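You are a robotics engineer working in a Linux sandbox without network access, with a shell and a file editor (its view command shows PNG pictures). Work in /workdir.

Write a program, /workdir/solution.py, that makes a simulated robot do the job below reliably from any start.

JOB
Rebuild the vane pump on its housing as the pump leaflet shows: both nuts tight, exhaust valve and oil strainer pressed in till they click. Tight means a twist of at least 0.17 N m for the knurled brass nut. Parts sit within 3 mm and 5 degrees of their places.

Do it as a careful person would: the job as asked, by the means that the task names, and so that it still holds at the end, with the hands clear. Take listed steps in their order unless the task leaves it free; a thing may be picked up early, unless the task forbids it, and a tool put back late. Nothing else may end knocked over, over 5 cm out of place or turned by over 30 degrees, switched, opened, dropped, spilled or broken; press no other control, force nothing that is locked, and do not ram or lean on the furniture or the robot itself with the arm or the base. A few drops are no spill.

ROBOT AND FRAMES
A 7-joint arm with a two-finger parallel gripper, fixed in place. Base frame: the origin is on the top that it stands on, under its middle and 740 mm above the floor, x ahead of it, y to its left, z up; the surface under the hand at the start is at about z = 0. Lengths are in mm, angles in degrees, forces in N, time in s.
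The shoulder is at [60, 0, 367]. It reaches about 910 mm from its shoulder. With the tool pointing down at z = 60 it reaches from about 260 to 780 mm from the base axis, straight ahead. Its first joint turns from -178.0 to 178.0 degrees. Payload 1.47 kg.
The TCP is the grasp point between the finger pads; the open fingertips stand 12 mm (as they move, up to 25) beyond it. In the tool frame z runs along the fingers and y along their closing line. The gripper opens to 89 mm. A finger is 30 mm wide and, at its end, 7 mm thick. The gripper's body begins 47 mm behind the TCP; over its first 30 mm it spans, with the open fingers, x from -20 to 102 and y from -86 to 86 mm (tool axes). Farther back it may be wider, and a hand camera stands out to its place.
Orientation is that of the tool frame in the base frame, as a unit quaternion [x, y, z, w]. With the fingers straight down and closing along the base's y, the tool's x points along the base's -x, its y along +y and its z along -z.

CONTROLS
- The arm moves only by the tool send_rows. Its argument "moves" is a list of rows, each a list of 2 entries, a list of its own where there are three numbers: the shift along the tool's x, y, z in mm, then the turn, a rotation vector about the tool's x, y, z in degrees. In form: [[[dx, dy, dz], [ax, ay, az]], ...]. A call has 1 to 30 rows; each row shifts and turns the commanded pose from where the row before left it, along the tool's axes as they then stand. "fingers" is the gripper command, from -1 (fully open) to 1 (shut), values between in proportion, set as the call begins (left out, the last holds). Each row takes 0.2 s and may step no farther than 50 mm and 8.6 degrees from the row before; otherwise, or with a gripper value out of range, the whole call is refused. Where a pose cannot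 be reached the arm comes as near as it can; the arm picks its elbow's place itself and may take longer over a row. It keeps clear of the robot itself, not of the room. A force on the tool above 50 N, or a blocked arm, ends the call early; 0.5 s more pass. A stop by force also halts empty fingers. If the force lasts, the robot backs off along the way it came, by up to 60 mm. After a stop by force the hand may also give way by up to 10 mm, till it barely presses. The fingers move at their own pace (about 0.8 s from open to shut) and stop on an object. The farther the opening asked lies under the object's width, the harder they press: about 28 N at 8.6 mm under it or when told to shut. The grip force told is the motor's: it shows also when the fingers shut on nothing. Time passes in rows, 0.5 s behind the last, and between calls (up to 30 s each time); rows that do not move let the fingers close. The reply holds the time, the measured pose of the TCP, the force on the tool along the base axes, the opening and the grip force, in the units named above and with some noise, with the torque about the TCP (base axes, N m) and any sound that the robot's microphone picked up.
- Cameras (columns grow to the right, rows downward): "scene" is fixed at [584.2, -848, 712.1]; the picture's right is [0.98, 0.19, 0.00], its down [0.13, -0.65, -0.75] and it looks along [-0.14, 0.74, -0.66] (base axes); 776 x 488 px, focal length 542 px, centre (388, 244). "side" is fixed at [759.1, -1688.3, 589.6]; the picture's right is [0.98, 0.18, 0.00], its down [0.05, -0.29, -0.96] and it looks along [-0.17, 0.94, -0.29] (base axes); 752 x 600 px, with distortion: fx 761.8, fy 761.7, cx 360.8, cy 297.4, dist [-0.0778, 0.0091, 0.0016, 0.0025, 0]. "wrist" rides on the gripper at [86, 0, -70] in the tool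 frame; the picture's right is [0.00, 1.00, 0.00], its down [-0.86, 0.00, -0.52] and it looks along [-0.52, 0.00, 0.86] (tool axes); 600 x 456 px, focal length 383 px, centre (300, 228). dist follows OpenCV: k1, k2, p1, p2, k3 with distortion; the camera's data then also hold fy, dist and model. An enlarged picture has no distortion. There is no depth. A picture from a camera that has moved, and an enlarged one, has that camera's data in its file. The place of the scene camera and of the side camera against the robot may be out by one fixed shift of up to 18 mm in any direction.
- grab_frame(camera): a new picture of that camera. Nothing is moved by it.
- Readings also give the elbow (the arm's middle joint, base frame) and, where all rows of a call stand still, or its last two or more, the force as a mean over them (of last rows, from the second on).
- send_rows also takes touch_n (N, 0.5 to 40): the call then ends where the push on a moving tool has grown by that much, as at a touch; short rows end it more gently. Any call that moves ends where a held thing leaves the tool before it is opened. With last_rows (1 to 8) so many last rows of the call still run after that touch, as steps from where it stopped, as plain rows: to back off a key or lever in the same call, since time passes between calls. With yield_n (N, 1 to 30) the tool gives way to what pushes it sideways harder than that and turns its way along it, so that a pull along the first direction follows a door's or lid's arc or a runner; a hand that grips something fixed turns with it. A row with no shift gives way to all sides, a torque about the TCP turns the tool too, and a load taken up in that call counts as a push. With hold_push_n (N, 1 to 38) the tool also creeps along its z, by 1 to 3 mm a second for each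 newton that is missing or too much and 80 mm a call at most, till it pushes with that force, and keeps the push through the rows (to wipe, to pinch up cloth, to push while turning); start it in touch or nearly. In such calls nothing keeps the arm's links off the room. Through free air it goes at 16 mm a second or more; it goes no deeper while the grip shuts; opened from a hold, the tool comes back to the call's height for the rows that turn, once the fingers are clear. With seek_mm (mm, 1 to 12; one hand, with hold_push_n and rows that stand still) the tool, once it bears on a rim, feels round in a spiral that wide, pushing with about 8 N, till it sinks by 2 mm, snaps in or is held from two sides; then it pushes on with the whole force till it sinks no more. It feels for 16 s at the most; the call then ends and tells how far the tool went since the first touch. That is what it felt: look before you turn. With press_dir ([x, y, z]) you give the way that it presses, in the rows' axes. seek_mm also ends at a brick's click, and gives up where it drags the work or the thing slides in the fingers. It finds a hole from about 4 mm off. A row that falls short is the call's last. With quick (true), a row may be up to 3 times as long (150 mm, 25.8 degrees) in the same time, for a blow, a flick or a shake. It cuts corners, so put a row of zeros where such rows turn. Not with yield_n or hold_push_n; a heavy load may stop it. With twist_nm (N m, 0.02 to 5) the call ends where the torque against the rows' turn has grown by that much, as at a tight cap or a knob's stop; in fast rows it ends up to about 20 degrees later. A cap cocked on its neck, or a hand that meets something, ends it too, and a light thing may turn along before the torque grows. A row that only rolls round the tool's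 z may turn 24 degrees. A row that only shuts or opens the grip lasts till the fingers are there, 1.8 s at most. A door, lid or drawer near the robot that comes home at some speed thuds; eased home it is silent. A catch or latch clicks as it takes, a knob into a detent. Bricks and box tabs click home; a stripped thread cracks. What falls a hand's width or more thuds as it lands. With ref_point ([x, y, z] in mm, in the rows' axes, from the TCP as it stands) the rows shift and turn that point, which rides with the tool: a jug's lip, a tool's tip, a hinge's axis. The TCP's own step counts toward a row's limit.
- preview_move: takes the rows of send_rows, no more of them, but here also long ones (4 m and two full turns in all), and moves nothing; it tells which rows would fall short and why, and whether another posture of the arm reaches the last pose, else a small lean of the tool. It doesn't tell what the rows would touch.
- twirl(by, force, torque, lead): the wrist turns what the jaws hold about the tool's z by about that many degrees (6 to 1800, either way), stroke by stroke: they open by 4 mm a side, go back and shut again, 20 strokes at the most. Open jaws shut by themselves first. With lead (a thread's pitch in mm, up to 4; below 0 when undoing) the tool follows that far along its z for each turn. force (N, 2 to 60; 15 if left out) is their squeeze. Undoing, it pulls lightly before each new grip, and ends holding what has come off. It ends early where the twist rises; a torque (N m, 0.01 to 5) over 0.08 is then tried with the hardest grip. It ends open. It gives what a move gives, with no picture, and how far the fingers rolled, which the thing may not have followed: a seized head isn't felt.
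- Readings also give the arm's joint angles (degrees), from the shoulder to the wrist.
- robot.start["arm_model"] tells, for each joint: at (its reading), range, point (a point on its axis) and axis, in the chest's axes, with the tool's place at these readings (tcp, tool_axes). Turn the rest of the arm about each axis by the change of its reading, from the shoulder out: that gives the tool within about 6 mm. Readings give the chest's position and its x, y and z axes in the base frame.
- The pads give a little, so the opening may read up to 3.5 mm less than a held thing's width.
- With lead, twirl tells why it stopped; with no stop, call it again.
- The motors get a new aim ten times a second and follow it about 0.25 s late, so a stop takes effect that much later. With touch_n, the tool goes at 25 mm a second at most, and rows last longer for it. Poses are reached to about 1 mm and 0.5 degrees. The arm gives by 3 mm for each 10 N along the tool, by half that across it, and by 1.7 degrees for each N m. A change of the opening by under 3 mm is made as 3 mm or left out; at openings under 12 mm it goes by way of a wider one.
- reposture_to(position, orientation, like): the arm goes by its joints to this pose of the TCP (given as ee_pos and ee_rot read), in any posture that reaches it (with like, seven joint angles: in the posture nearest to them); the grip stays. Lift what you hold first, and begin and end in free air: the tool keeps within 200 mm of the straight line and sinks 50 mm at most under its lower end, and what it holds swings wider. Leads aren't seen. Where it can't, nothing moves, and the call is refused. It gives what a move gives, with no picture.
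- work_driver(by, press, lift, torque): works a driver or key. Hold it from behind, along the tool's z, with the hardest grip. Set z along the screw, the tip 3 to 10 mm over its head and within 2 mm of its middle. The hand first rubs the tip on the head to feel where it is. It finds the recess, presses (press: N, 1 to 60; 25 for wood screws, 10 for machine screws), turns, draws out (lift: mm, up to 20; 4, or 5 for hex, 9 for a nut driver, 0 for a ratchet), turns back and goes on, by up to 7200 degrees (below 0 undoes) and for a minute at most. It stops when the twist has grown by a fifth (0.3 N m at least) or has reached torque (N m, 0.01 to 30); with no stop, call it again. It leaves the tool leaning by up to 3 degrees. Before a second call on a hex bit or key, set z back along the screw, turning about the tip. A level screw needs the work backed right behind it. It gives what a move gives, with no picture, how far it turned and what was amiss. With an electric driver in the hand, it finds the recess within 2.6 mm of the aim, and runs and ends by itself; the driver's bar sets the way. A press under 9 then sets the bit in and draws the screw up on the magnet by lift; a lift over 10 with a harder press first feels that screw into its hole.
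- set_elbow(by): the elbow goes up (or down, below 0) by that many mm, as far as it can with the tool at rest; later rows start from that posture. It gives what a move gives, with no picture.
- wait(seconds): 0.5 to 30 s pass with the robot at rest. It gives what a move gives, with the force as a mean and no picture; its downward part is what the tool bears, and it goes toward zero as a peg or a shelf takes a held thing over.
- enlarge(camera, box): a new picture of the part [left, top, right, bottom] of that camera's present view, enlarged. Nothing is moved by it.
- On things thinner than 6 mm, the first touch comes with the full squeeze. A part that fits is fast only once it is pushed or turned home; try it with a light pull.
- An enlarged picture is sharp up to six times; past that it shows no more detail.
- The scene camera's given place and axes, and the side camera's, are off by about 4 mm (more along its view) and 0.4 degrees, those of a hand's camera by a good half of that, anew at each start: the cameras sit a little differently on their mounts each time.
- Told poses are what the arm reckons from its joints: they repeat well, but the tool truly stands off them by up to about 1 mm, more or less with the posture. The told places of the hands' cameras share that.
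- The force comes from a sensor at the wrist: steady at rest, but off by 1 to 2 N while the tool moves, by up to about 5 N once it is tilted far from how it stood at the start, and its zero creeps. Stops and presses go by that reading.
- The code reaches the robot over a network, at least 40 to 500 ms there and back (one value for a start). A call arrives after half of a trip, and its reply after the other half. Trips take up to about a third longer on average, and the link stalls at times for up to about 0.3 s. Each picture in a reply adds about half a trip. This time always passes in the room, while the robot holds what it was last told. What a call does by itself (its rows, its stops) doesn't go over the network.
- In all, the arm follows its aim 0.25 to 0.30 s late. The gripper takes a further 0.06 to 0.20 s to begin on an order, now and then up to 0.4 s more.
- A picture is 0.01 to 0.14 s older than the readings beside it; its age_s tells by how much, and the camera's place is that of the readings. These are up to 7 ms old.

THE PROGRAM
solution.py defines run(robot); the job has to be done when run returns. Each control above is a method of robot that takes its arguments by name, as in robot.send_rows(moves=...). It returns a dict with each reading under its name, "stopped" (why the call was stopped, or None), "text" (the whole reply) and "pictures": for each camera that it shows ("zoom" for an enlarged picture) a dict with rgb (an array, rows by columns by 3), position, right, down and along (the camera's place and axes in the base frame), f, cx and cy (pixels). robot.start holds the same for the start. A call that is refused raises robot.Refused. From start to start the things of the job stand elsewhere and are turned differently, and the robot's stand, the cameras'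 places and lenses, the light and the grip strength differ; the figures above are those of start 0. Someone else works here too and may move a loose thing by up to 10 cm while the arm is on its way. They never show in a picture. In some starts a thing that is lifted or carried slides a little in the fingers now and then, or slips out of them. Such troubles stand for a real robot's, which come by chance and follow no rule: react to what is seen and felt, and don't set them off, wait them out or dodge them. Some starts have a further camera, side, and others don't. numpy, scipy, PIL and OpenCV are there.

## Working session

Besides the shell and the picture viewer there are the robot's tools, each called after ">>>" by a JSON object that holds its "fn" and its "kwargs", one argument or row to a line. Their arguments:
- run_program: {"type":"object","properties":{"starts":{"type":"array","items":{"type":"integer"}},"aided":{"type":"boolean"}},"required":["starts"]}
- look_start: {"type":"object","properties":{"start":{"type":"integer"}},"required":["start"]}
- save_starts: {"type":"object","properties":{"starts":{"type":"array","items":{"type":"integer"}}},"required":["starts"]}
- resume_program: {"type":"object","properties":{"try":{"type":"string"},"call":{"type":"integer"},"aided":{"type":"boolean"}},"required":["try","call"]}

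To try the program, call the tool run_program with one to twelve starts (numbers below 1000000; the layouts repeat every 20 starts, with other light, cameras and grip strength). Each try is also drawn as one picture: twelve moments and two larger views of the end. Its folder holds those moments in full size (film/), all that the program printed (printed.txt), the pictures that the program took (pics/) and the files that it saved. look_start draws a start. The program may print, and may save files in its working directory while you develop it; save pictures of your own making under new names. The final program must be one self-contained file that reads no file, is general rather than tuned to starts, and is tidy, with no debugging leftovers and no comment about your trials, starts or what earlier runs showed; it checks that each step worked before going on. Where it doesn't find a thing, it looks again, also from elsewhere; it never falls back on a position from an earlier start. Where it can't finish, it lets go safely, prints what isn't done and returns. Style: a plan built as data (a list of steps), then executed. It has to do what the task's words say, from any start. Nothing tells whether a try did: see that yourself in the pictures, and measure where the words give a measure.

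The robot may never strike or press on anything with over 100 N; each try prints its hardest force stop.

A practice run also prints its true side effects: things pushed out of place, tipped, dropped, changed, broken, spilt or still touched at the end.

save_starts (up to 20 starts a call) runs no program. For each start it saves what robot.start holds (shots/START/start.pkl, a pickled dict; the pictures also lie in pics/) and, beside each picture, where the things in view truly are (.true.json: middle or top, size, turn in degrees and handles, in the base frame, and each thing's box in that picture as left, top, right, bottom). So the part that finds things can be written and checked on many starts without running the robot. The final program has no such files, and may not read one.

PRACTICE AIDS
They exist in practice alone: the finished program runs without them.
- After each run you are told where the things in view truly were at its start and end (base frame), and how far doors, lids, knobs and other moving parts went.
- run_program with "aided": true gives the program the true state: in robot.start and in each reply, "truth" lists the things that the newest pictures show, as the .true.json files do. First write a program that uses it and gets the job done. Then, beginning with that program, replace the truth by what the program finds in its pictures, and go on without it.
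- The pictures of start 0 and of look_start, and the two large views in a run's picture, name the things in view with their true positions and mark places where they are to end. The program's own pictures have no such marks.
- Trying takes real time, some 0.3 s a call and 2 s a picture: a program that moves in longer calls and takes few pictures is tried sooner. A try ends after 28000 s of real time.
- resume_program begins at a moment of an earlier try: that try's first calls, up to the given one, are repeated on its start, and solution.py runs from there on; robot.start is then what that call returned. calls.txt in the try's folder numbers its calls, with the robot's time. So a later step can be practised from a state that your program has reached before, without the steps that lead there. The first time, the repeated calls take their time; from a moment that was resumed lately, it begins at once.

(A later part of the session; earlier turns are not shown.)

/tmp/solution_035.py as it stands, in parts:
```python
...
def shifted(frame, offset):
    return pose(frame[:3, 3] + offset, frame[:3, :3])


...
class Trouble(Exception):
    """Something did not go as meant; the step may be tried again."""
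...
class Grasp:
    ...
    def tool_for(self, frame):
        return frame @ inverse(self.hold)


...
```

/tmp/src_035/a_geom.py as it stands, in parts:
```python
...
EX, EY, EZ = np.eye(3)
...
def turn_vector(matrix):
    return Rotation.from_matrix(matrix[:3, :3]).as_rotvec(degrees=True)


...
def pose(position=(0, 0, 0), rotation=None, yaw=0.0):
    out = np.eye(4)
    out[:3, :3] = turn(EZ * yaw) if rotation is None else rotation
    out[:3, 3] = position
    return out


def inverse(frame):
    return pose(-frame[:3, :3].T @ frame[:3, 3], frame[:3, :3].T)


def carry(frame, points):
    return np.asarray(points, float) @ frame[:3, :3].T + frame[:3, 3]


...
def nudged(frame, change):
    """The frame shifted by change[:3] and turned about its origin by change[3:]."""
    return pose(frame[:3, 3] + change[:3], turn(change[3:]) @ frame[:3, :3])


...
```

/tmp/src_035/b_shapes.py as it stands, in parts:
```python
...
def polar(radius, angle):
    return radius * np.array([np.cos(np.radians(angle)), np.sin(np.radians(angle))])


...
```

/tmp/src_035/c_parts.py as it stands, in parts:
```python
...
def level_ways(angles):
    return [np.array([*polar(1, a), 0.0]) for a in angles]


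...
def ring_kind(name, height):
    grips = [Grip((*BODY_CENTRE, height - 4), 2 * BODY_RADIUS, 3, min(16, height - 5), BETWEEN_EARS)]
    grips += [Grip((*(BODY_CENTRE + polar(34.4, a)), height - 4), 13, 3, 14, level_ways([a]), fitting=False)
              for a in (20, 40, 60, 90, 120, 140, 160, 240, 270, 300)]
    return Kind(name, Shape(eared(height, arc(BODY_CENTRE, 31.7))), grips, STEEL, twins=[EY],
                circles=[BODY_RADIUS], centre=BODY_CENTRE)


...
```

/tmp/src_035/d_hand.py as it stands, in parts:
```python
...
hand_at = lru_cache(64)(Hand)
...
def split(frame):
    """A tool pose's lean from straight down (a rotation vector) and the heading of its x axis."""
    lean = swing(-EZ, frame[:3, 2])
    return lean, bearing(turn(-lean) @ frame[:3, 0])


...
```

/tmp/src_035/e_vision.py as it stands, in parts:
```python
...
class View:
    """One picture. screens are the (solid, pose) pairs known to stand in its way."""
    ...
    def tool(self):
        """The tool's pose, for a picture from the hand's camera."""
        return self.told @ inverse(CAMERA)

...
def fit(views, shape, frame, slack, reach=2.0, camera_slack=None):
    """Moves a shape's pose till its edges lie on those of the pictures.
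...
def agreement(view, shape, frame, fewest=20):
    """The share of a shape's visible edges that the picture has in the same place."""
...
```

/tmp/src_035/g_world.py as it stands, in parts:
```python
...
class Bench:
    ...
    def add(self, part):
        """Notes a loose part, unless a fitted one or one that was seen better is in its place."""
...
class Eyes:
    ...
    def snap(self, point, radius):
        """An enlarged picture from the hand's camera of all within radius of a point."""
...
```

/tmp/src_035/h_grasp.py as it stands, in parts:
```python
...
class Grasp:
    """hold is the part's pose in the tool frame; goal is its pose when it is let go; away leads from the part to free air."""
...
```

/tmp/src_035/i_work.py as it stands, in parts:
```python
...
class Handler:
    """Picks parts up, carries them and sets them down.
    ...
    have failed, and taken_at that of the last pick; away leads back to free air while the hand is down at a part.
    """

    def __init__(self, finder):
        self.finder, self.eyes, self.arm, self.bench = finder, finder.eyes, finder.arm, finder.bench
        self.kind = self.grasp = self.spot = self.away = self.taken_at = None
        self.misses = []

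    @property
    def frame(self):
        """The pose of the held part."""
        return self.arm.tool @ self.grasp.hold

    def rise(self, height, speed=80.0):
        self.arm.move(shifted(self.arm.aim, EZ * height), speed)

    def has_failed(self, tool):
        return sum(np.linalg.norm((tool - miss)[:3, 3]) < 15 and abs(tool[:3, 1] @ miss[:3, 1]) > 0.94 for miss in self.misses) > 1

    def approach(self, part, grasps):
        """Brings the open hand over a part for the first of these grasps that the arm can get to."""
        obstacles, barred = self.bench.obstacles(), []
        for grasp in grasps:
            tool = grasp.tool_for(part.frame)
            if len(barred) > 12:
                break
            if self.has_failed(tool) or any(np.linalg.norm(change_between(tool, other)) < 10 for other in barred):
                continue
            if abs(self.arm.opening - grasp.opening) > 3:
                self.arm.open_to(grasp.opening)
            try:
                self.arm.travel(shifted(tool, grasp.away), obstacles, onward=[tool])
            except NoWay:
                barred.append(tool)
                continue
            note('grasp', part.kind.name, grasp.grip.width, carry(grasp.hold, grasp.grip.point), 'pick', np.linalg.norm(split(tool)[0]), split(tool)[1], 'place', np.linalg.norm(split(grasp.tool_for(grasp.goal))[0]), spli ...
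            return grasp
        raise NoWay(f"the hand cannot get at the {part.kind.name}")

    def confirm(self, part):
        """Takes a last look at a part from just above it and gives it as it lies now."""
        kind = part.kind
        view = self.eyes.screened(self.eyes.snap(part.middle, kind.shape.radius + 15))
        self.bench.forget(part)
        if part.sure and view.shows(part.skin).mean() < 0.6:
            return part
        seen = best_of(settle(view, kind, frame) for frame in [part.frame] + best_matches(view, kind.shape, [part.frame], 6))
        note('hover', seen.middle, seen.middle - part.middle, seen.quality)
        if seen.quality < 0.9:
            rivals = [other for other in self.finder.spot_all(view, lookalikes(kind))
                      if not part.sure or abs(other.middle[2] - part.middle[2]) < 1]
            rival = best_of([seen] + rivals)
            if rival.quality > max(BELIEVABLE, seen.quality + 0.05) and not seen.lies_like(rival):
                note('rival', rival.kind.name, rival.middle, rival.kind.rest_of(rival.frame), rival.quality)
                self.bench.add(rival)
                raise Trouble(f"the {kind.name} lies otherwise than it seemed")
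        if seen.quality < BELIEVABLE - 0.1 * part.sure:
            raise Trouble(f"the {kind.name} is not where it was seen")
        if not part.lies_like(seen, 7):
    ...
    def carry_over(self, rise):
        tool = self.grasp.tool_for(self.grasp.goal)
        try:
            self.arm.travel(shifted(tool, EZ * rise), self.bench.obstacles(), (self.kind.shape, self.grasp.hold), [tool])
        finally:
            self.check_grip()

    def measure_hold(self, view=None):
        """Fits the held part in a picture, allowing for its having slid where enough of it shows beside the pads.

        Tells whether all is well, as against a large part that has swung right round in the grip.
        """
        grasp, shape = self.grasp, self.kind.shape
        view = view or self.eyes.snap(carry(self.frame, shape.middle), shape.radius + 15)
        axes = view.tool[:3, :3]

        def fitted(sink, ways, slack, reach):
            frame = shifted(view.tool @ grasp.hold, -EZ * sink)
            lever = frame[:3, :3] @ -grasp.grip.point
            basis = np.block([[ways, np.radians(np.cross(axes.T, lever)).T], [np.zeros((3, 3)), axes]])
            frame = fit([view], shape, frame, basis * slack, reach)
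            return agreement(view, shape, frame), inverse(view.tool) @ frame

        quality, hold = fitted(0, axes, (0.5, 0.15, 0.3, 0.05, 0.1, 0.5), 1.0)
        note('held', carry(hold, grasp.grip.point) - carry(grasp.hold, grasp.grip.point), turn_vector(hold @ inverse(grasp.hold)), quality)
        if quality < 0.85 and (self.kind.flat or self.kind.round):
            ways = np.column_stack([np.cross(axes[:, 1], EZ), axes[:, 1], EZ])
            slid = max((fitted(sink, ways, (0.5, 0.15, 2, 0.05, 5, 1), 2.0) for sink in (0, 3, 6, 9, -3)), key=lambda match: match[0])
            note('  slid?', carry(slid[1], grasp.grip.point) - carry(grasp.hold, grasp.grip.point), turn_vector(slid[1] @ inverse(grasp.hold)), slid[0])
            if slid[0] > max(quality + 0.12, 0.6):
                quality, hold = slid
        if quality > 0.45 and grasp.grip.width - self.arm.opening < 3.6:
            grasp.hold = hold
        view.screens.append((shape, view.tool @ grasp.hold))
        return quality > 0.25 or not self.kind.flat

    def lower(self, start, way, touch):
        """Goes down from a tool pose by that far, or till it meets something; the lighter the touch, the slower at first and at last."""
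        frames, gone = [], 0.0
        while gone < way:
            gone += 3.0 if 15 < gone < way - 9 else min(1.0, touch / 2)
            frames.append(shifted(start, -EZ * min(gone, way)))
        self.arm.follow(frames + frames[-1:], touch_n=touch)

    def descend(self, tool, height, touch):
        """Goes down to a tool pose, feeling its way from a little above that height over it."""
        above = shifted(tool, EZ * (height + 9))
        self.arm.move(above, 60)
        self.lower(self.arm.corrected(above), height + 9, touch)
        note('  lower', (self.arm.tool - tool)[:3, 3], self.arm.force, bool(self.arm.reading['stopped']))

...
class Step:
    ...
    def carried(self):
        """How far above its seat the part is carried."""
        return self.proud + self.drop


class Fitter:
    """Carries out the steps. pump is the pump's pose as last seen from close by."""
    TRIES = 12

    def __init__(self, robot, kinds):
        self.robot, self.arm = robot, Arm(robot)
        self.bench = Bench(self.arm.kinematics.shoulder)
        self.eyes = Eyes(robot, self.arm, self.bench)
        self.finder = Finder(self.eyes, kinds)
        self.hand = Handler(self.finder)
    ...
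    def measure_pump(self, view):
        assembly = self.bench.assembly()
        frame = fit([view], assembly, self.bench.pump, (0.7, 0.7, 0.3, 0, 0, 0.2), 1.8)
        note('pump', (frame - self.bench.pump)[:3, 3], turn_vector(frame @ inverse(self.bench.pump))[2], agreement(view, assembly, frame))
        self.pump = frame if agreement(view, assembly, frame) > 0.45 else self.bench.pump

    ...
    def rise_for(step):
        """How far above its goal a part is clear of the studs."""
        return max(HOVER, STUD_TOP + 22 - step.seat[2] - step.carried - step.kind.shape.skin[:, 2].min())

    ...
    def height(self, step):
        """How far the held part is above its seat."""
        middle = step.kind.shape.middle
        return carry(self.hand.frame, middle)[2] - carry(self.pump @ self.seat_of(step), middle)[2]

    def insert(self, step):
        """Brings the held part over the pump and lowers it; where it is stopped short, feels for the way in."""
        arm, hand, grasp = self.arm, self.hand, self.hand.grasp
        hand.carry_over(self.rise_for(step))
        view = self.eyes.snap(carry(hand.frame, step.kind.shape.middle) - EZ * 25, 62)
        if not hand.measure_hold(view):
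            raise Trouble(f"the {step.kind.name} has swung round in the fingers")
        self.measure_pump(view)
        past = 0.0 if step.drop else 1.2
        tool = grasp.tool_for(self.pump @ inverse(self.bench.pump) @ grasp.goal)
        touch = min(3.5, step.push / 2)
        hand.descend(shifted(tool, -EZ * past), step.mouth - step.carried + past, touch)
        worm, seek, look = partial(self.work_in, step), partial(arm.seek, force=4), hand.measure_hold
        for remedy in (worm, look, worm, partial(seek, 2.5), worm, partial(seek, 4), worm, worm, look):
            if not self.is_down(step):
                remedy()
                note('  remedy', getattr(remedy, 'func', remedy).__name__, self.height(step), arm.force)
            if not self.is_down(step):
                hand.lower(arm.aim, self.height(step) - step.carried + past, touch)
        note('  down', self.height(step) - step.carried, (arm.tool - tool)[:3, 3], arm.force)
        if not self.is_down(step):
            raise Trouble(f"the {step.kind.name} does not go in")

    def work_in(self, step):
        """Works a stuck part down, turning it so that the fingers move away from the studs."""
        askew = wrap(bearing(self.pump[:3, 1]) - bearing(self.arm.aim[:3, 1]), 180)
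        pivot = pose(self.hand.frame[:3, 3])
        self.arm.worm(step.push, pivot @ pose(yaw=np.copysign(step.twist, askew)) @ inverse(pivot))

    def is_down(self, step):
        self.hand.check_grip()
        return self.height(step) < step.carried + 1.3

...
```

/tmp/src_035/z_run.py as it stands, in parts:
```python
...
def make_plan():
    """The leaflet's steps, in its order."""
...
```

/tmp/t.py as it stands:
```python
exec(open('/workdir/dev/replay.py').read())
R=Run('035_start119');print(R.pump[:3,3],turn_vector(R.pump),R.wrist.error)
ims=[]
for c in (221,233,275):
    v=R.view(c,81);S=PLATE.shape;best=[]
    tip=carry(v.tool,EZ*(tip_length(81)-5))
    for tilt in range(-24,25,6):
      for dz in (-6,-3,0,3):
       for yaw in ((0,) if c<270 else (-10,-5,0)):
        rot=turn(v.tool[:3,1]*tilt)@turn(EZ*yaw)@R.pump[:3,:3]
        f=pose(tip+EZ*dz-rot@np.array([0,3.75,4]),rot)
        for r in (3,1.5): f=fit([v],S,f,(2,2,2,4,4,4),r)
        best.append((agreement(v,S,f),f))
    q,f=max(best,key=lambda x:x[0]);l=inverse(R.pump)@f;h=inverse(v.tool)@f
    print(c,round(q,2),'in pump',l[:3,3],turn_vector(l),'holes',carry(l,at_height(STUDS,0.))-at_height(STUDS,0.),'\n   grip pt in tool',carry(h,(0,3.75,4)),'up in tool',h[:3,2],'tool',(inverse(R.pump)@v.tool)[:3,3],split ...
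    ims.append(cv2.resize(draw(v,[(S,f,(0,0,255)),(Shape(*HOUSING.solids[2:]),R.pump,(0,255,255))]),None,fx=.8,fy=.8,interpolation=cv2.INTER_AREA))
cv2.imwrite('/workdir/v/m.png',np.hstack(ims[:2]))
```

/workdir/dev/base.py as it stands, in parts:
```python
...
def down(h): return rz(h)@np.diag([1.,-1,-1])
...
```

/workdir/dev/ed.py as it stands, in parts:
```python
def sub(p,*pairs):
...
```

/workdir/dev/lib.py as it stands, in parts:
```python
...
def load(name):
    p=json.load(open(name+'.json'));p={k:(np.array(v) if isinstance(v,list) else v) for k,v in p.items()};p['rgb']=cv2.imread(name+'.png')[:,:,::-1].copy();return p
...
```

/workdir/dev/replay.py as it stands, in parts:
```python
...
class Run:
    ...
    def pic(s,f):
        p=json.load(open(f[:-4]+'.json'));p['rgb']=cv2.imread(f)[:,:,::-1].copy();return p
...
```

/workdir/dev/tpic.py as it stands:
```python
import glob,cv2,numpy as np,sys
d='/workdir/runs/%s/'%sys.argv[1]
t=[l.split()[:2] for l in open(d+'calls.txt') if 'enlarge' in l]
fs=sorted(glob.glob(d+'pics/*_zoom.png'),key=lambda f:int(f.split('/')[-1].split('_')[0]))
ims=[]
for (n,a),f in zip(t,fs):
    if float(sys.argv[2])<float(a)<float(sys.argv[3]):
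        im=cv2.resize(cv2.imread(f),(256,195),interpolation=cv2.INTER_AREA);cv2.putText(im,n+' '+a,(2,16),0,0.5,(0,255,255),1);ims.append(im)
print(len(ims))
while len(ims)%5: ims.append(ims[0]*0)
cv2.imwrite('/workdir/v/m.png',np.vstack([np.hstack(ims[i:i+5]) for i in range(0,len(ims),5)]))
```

View /workdir/v/m.png

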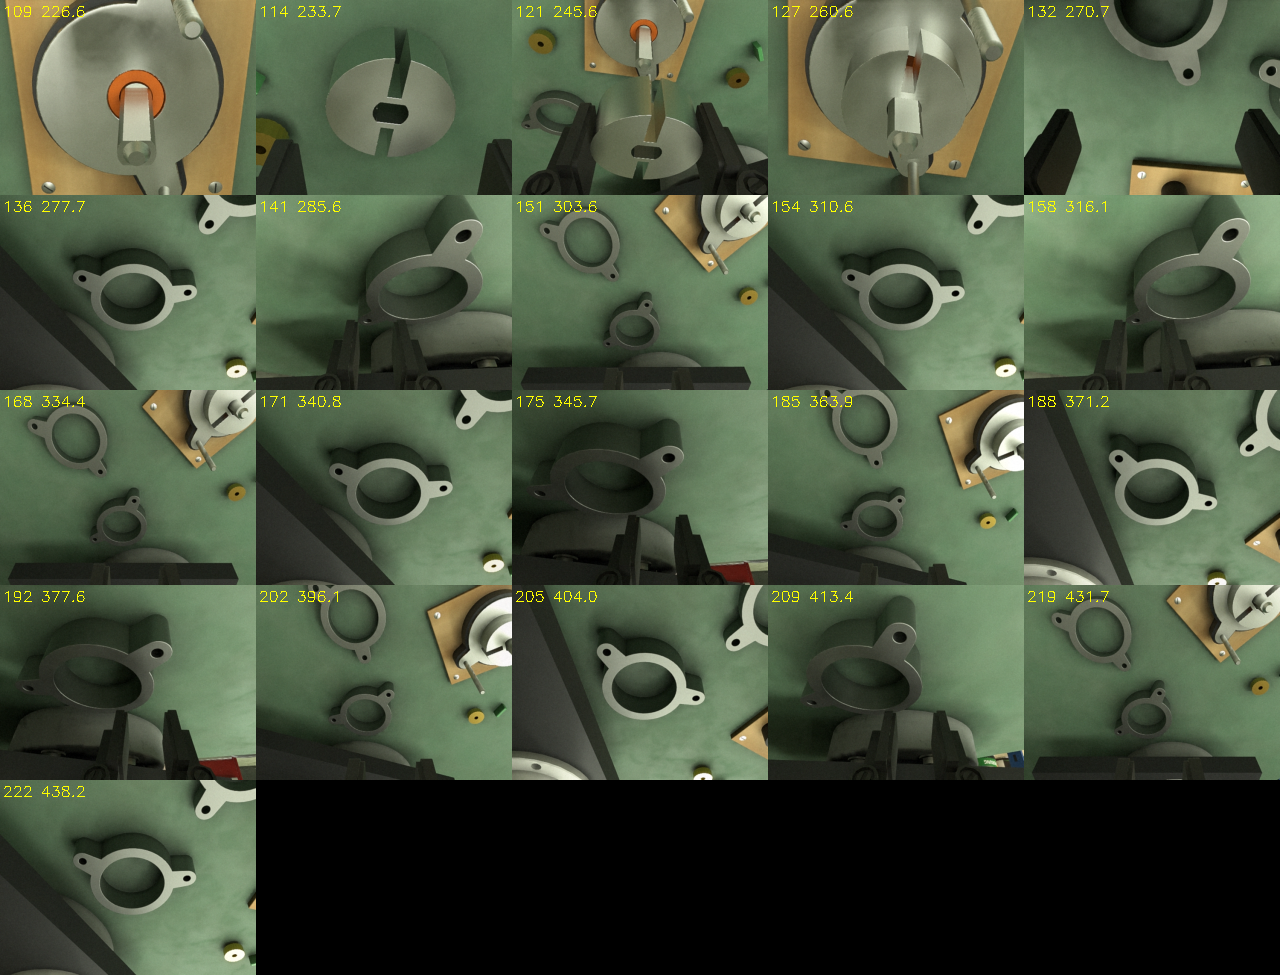

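```bash
cd /workdir
python3 dev/tpic.py 035_start118 215 440
```

```text
21
```

View /workdir/v/m.png

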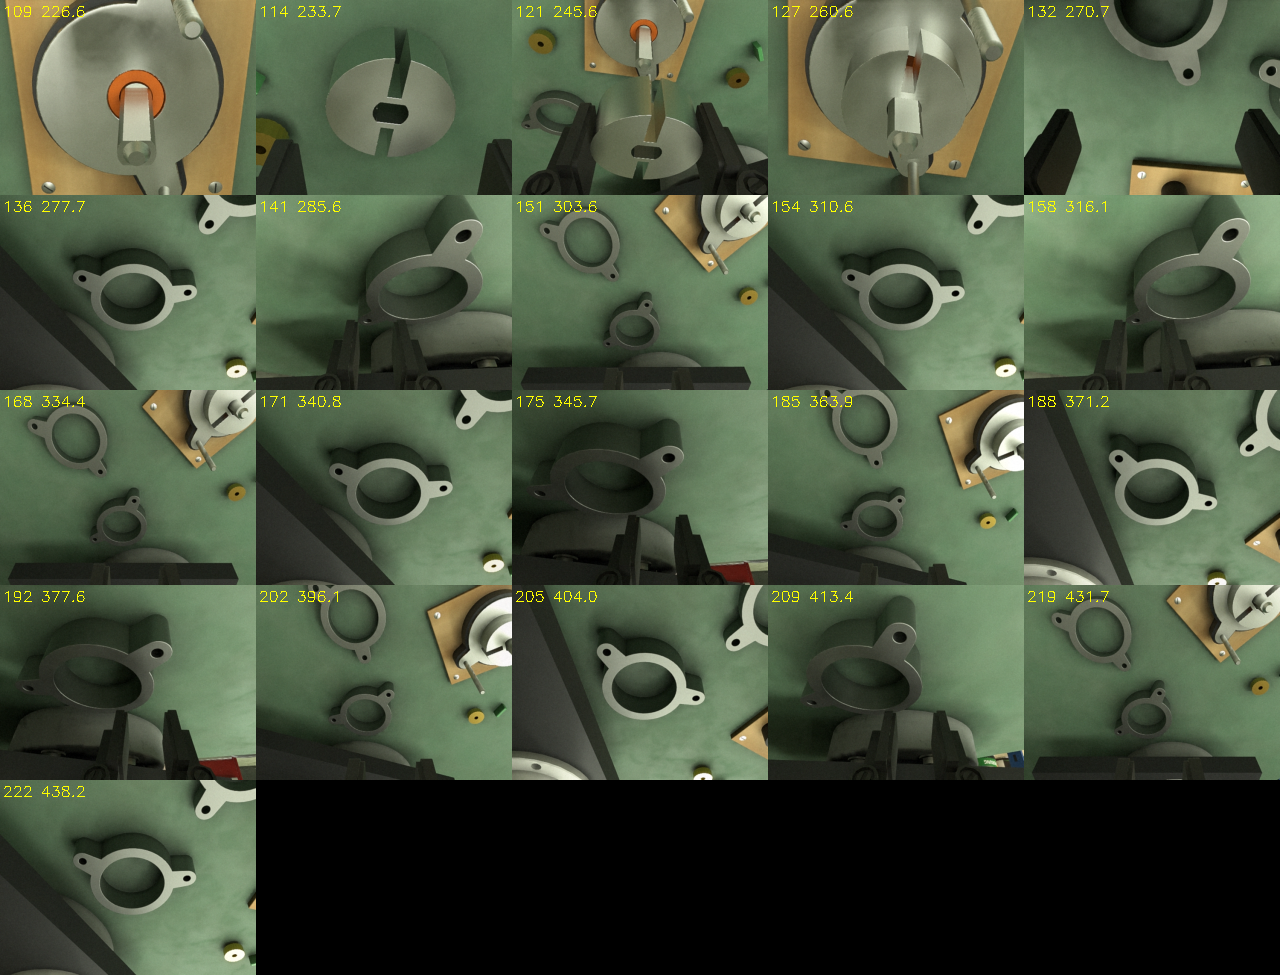

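```bash
cd /workdir; sed -n '141,148p' runs/035_start118/calls.txt; cat > solution.py <<'E'
def run(robot):
    print(robot.start["opening"], robot.start["grasp_force"], robot.start["wrist_force"], robot.start["ee_pos"], robot.start["ee_rot"])
    print(robot.wait(seconds=1)["opening"])
E
```

```text
141 285.6 s enlarge
142 288.6 s send_rows
143 292.0 s send_rows
144 294.4 s send_rows
145 296.1 s send_rows
146 297.3 s send_rows
147 299.1 s send_rows
148 300.3 s send_rows
```

>>> {"fn": "resume_program", "kwargs": {
  "try": "035_start118",
  "call": 144
}}

```text
start 118: the program ran to its end; ended at 296 s after 1 calls; force stops 0; side effects: vp tall stator is still touched; picture: runs/036_start118/film.png
truly, at the start (base frame, mm): orange shaft seal middle [429.0, -230.0, 23.0], turned -47.0 degrees; tall slotted rotor middle [194.0, -193.0, 13.0], turned 112.0 degrees; tall stator ring middle [233.0, -6.0, 13.0], turned 141.0 degrees; tall brown vane middle [462.0, -179.0, 25.0], turned 43.0 degrees; tall brown vane middle [489.0, -208.0, 25.0], turned 43.0 degrees; short slotted rotor middle [351.0, 268.0, 8.0], turned -83.0 degrees; short stator ring middle [313.0, 103.0, 8.0], turned -128.0 degrees; short green vane middle [361.0, -268.0, 8.0], turned -107.0 degrees; short green vane middle [255.0, -163.0, 8.0], turned 171.0 degrees; flat middle plate middle [715.0, -205.0, 15.0], turned -45.0 degrees; black end cover middle [541.0, -94.0, 11.0], turned -52.0 degrees; small steel washer middle [477.0, -281.0, 21.0], turned -47.0 degrees; small steel washer middle [518.0, -325.0, 21.0], turned -47.0 degrees; knurled brass nut middle [232.0, -130.0, 8.0], turned 54.0 degrees; knurled brass nut middle [406.0, 25.0, 8.0], turned -106.0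 degrees; red exhaust valve middle [334.0, -211.0, 8.0], turned 111.0 degrees
truly, at the end (base frame, mm): orange shaft seal middle [361.0, -78.0, 31.0], turned -31.0 degrees; tall slotted rotor middle [360.0, -77.0, 47.0], turned 135.0 degrees; tall stator ring middle [177.0, 45.0, 13.0], turned 139.0 degrees; tall brown vane middle [462.0, -179.0, 25.0], turned 43.0 degrees; tall brown vane middle [489.0, -208.0, 25.0], turned 43.0 degrees; short slotted rotor middle [351.0, 268.0, 8.0], turned -83.0 degrees; short stator ring middle [313.0, 103.0, 8.0], turned -128.0 degrees; short green vane middle [361.0, -268.0, 8.0], turned -107.0 degrees; short green vane middle [255.0, -163.0, 8.0], turned 171.0 degrees; flat middle plate middle [715.0, -205.0, 15.0], turned -45.0 degrees; black end cover middle [541.0, -94.0, 11.0], turned -52.0 degrees; small steel washer middle [477.0, -281.0, 21.0], turned -47.0 degrees; small steel washer middle [518.0, -325.0, 21.0], turned -47.0 degrees; knurled brass nut middle [232.0, -130.0, 8.0], turned 54.0 degrees; knurled brass nut middle [406.0, 25.0, 8.0], turned -106.0 degrees; red exhaust valve middle [334.0, -211.0, 8.0], turned 111.0 degrees
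15.2 27.8 [0.2, 0.0, -0.2] [187.9, 77.5, 31.8] [0.975, -0.082, -0.206, -0.019]
15.2
```

```bash
cd /workdir && cp /tmp/solution_035.py solution.py; grep -h -B1 -A1 "gripped" runs/02[56]_start*/log.txt | grep -B1 "did not close" | cut -c1-150 | head; grep -h -A4 "grasp .* ring 13" runs/0[12]*_start*/log.txt | grep gripped | awk '{printf "%s ", $4}'
```

```text
[142 280s] gripped 14.7 27.8 [-0.3 -0.3 -0.1] err [ 0.88  0.03 -0.41]
[143 282s] TROUBLE the fingers did not close on the tall ring as they should
--
[152 285s] gripped 3.2 0.1 [ 0.   0.  -0.1] err [ 0.58 -0.03 -0.49]
[153 287s] TROUBLE the fingers did not close on the tall ring as they should
--
[451 886s] gripped 9.9 0.0 [0.1 0.1 0.3] err [ 0.18 -0.1  -0.61]
[452 889s] TROUBLE the fingers did not close on the brown vane as they should
--
[263 542s] gripped 44.0 0.1 [ 0.5 -0.2  1.3] err [0.35 0.24 0.74]
14.4 14.3 14.3 13.9 13.2 13.2 13.6 14.1 13.3 14.7 14.3 3.2 14.0 13.9 
```

```bash
cd /workdir && python3 - <<'E'
exec(open('/workdir/dev/ed.py').read())
sub('c_parts.py',('polar(34.4, a)), height - 4), 13, 3, 14, level_ways([a]), fitting=False)','polar(33.2, a)), height - 4), 15.5, 3, 14, level_ways([a]), 4, fitting=False, give=6.5)'))
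E
python3 - <<'E'
import glob,re,collections,numpy as np
Q=collections.defaultdict(list)
for d in sorted(glob.glob('/workdir/runs/02[56]_start*')):
    for s in open(d+'/log.txt').read().split('=====')[1:]:
        name=s.splitlines()[0].strip();L=s.splitlines()
        for i,l in enumerate(L):
            if '] held' in l:
                q=l.split()[-1]
                if 'slid?' in L[i+1]: q+='>'+L[i+1].split()[-1]
                Q[name].append(q.replace('0.','.'))
for k,v in Q.items():
    if 'vane' not in k: print(k,len(v),' '.join(x for x in v if '>' in x)[:330])
E
```

```text
shaft seal 25 .8>.82 .81>.81 .82>.82 .85>.86 .83>.83
tall rotor 29 .81>.93 .79>.79 .83>.97 .69>.69 .59>.82
tall ring 30 .4>.56 .1>.8 .77>.78 .68>.69 .06>.1 .1>.13 .05>.14 .05>.1 .24>.72 .74>.78 .78>.81 .54>.65 .7>.68 .68>.74 .81>.9 .64>.81 .21>.89 .67>.7 .83>.85 .48>.91 .76>.78 .57>.84 .78>.85 .78>.8 .66>.81 .69>.72 .82>.91
middle plate 21 .83>.83 .74>.82 .61>.79 .79>.83 .74>.75 .82>.86 .83>.84 .74>.78 .83>.83 .84>.89 .76>.77 .82>.85 .78>.85 .79>.79 .83>.84 .8>.84 .69>.74 .74>.77 .81>.81
short rotor 28 .83>.85 .83>.93 .78>.95 .84>.89 .09>.82
short ring 21 .68>.67 .78>.82 .77>.74 .72>.78 .69>.7 .75>.81 .84>.91 .83>.84 .11>.8 .78>.84 .72>.69 .79>.84 .82>.88 .62>.61 .33>.76 .73>.79
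end cover 19 .09>.94
washer 40 .85>.85 .49>.92 .58>.64 .84>.84 .82>.82 .49>.94 .5>.97
knurled nut 43 .63>.84 .64>1.0 .48>.95 .8>.84 .69>.75
oil strainer 27 .51>.79 .69>.64 .77>.76 .82>.76 .69>.61 .7>.81 .77>.81 .74>.78 .77>.82 .83>.84 .65>.65 .59>.79 .78>.82 .85>.86 .63>.67 .79>.89
exhaust valve 51 .81>.88 .19>.72 .77>.92 .56>.66 .5>.97 .03>.48 .73>.96 .8>.77 .29>.56 .84>.94 .79>.79 .74>.86 .8>.89 .8>.89 .17>.47 .72>.83 .14>.61 .21>.81 .69>.79 .63>.88 .74>.8 .74>.84 .82>.85 .33>.95 .75>.92 .24>.72 .72>.71 .66>.86 .21>.83 .53>.88 .78>.75 .44>.71 .17>.91 .69>.9 .77>.92 .77>.78 .74>.95 .28>.9 .3>.69 .71>.8 .29>.34 .78>.92 .73
```

```bash
cd /workdir && python3 - <<'E'
exec(open('/workdir/dev/ed.py').read())
s=open('/workdir/src/i_work.py').read()
a=s.index('    def measure_hold(');b=s.index('    def lower(')
new='''    def fit_hold(self, view, slack, reaches, sink=0.0, tilt=0.0):
        """The held part's pose in the tool frame and its quality, starting from its having sunk and tilted so far.

        slack is for shifts across the pads, along the closing line and up, and turns about the tool's axes.
        """
        shape, point, axes = self.kind.shape, self.grasp.grip.point, view.tool[:3, :3]
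        ways = np.column_stack([np.cross(axes[:, 1], EZ), axes[:, 1], EZ])
        frame = nudged(view.tool @ self.grasp.hold @ pose(point), np.append(-EZ * sink, axes[:, 1] * tilt)) @ pose(-point)
        for reach in reaches:
            lever = frame[:3, :3] @ -point
            basis = np.block([[ways, np.radians(np.cross(axes.T, lever)).T], [np.zeros((3, 3)), axes]])
            frame = fit([view], shape, frame, basis * slack, reach)
        return agreement(view, shape, frame), inverse(view.tool) @ frame

    def measure_hold(self, view=None):
        """Fits the held part in a picture, allowing for its having slid or tilted where enough of it shows beside the pads.

        Tells whether all is well, as against a large part that has swung right round in the grip.
        """
        kind, grasp = self.kind, self.grasp
        view = view or self.eyes.snap(carry(self.frame, kind.shape.middle), kind.shape.radius + 15)
        quality, hold = self.fit_hold(view, (0.5, 0.15, 0.3, 0.05, 0.1, 0.5), [1])
        note('held', carry(hold, grasp.grip.point) - carry(grasp.hold, grasp.grip.point), turn_vector(hold @ inverse(grasp.hold)), quality)
        slid = [((0.5, 0.15, 2, 0.05, 5, 1), [2], sink) for sink in (0, 3, 6, 9, -3) if kind.flat or kind.round]
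        rolled = [((2, 0.15, 2, 0.1, 5, 3), [3, 1.5], *start) for start in product((0, 4), range(-14, 15, 7)) if kind.flat]
        for tries in (slid, rolled):
            if tries and quality < 0.85:
                other = max((self.fit_hold(view, *arguments) for arguments in tries), key=lambda match: match[0])
                note('  slid?', carry(other[1], grasp.grip.point) - carry(grasp.hold, grasp.grip.point), turn_vector(other[1] @ inverse(grasp.hold)), other[0])
                if other[0] > max(quality + 0.12, 0.6):
                    quality, hold = other
        if quality > 0.45 and grasp.grip.width - self.arm.opening < 3.6:
            grasp.hold = hold
        view.screens.append((kind.shape, view.tool @ grasp.hold))
        return quality > 0.25 or not kind.flat

'''
open('/workdir/src/i_work.py','w').write(s[:a]+new+s[b:])
E
cat > dev/t_hold.py <<'E'
import sys,time,types
exec(open('/workdir/dev/replay.py').read())
N=[]
def note(*a): N.append(a)
plan=make_plan()
def test(v,step,pump,tag,hold=None):
    h=Handler.__new__(Handler);k=h.kind=step.kind;g=k.grips[0];h.arm=types.SimpleNamespace(opening=g.width-.5)
    nominal=pump@pose(np.add(step.seat,EZ*(step.carried+Fitter.rise_for(step))))
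    h.grasp=Grasp(g,inverse(v.tool)@nominal if hold is None else hold,None);N.clear();t=time.time();h.measure_hold(v)
    qs=[round(n[-1],2) for n in N]
    if len(qs)==3 and (qs[2]>max(qs[:2])+.07 or tag[0]=='c'): print(tag,k.name,qs,N[1][1],N[1][2],'|',N[2][1],N[2][2],'%.1fs'%(time.time()-t))
    return h.grasp.hold
R=Run('035_start119');hold=None
for c in (221,233,275): hold=test(R.view(c,81),plan[5],R.pump,'c%d'%c,hold)
n=0
for d in sorted(glob.glob('/workdir/runs/026_start*')):
    vs=pickle.load(open(d+'/views.pkl','rb'));fs=sorted(glob.glob(d+'/pics/*_zoom.png'),key=lambda f:int(f.split('/')[-1].split('_')[0]))
    for m,f in zip(vs,fs):
        if m['radius']==62 and plan[len(m['fitted'])].kind.flat:
            v=View(R.pic(f),types.SimpleNamespace(error=m['error'].copy(),bench=m['bench']));v.screens.append((hand_at(m['opening']),v.tool))
            test(v,plan[len(m['fitted'])],m['pump'],d[-2:]+':%d'%m['call']);n+=1
print(n)
E
python3 dev/t_hold.py
```

```text
c221 middle plate [0.21, 0.37, 0.81] [ 0.05  0.07 -0.04] [-0.01  1.98  0.84] | [-1.38  0.57 -1.55] [-0.13  4.32  1.48] 0.3s
c233 middle plate [0.25, 0.82, 0.88] [-0.2   0.14  0.18] [ 0.01 -3.81  0.19] | [0.12 0.27 0.07] [ 0.09 -3.93  0.3 ] 0.3s
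c275 middle plate [0.17, 0.22, 0.8] [-0.46 -0.06 -3.21] [-0.    0.77  0.02] | [-1.72  0.08 -0.6 ] [ 0.01 14.75  1.13] 0.3s
64:329 end cover [0.75, 0.72, 0.93] [-0.22 -0.57  0.68] [ 0.01 -0.76  0.21] | [ 0.19 -0.94 -0.19] [ 0.13 -0.29  0.14] 0.3s
68:260 middle plate [0.72, 0.78, 0.86] [-0.34  0.46 -0.32] [-0.04 -0.42  0.46] | [-0.24  0.55 -0.49] [-0.27 -0.26  0.47] 0.3s
68:278 short rotor [0.7, 0.8, 0.9] [ 0.1   0.46 -0.56] [0.   0.14 0.35] | [ 0.68  0.62 -1.13] [0.   0.53 0.55] 0.2s
69:90 tall rotor [0.61, 0.62, 0.92] [-0.02  0.45 -0.09] [-0.   -0.01  0.02] | [-0.37  0.7   0.2 ] [ 0.08 -0.62  0.73] 0.2s
69:107 tall ring [0.64, 0.66, 0.76] [-0.31 -0.24 -0.12] [0.03 0.12 0.14] | [-0.36 -0.29 -0.15] [0.25 0.07 0.13] 0.3s
69:189 short rotor [0.81, 0.86, 0.97] [ 0.47 -0.22  0.4 ] [-0.   -0.69  0.14] | [ 1.29 -0.3  -0.36] [-0.03  0.02  0.11] 0.2s
74:223 short rotor [0.48, 0.51, 0.87] [ 0.19 -0.53  0.23] [-0.03 -0.18 -1.1 ] | [ 1.23 -0.88 -0.78] [ 0.03  0.53 -0.41] 0.2s
76:118 tall rotor [0.46, 0.49, 0.62] [-0.01  0.2   0.09] [ 0.   -0.39 -0.18] | [ 0.64 -0.    0.61] [-0.28 14.18  2.26] 0.2s
76:224 middle plate [0.28, 0.6, 0.77] [ 0.27  0.5  -1.48] [-0.01  0.57  0.5 ] | [-0.26  0.93 -0.68] [-0.04 -0.5   0.75] 0.3s
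76:241 short rotor [0.05, 0.68, 0.76] [-0.02  0.56  9.13] [ 0.01  1.17 -0.3 ] | [-0.26  0.78  9.6 ] [ 0.02  0.94 -0.29] 0.2s
72
```

```bash
cd /workdir && python3 - <<'E'
exec(open('/workdir/dev/ed.py').read())
sub('i_work.py',('''        for tries in (slid, rolled):
            if tries and quality < 0.85:''','''        for tries, enough, least in ((slid, 0.85, 0.6), (rolled, 0.6, 0.7)):
            if tries and quality < enough:'''),('max(quality + 0.12, 0.6):','max(quality + 0.12, least):'))
s=open('/workdir/src/i_work.py').read()
a=s.index('    def insert(');b=s.index('    def work_in(')
new='''    @property
    def goal(self):
        """Where the held part is to be let go, going by the last look at the pump."""
        return self.pump @ inverse(self.bench.pump) @ self.hand.grasp.goal

    def insert(self, step):
        """Brings the held part over the pump and lowers it; where it is stopped short, feels and looks for the way in."""
        arm, hand = self.arm, self.hand
        hand.carry_over(self.rise_for(step))
        self.offer(step)
        worm, seek, look = partial(self.work_in, step), partial(arm.seek, force=4), partial(self.realign, step)
        for remedy in (worm, look, worm, partial(seek, 2.5), look, worm, partial(seek, 4), look, worm, worm, look):
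            if not self.is_down(step):
                remedy()
                note('  remedy', getattr(remedy, 'func', remedy).__name__, self.height(step), arm.force)
            if not self.is_down(step):
                hand.lower(arm.aim, self.height(step) - step.lowest, step.touch)
        note('  down', self.height(step) - step.carried, (hand.frame - self.goal)[:3, 3], arm.force)
        if not self.is_down(step):
            raise Trouble(f"the {step.kind.name} does not go in")

    def offer(self, step):
        """Measures the held part and the pump under it in one picture, and lowers the one onto the other."""
        hand = self.hand
        view = self.eyes.snap(carry(hand.frame, step.kind.shape.middle) - EZ * 25, 62)
        if not hand.measure_hold(view):
            raise Trouble(f"the {step.kind.name} has swung round in the fingers")
        self.measure_pump(view)
        tool = shifted(hand.grasp.tool_for(self.goal), EZ * (step.lowest - step.carried))
        hand.descend(tool, step.mouth - step.lowest, step.touch)

    def realign(self, step):
        """Looks at a stuck part; a large one that stands well off its way in is drawn up and offered again."""
        hand, skin = self.hand, step.kind.shape.skin
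        hand.measure_hold()
        astray = np.linalg.norm((carry(hand.frame, skin) - carry(self.goal, skin))[skin[:, 2] < 1, :2], axis=1).max()
        note('  astray', astray)
        if step.kind.flat and astray > 2.5:
            hand.rise(step.mouth + 4 - self.height(step), 20)
            hand.carry_over(self.rise_for(step))
            self.offer(step)

'''
s=s[:a]+new+s[b:]
s=s.replace('''        return self.proud + self.drop
''','''        return self.proud + self.drop

    @property
    def lowest(self):
        """How far above its seat the way down ends; a part that is not dropped is taken a little farther, to feel it land."""
        return self.carried - (0.0 if self.drop else 1.2)

    @property
    def touch(self):
        """The force that ends the way down."""
        return min(3.5, self.push / 2)
''')
open('/workdir/src/i_work.py','w').write(s)
E
python3 dev/build.py final && python3 dev/lint.py | head -3; cp /tmp/solution_035.py solution.py
```

```text
2514 lines
unused top ['run']
undefined []
unused local edges 153 {'eye'}
```

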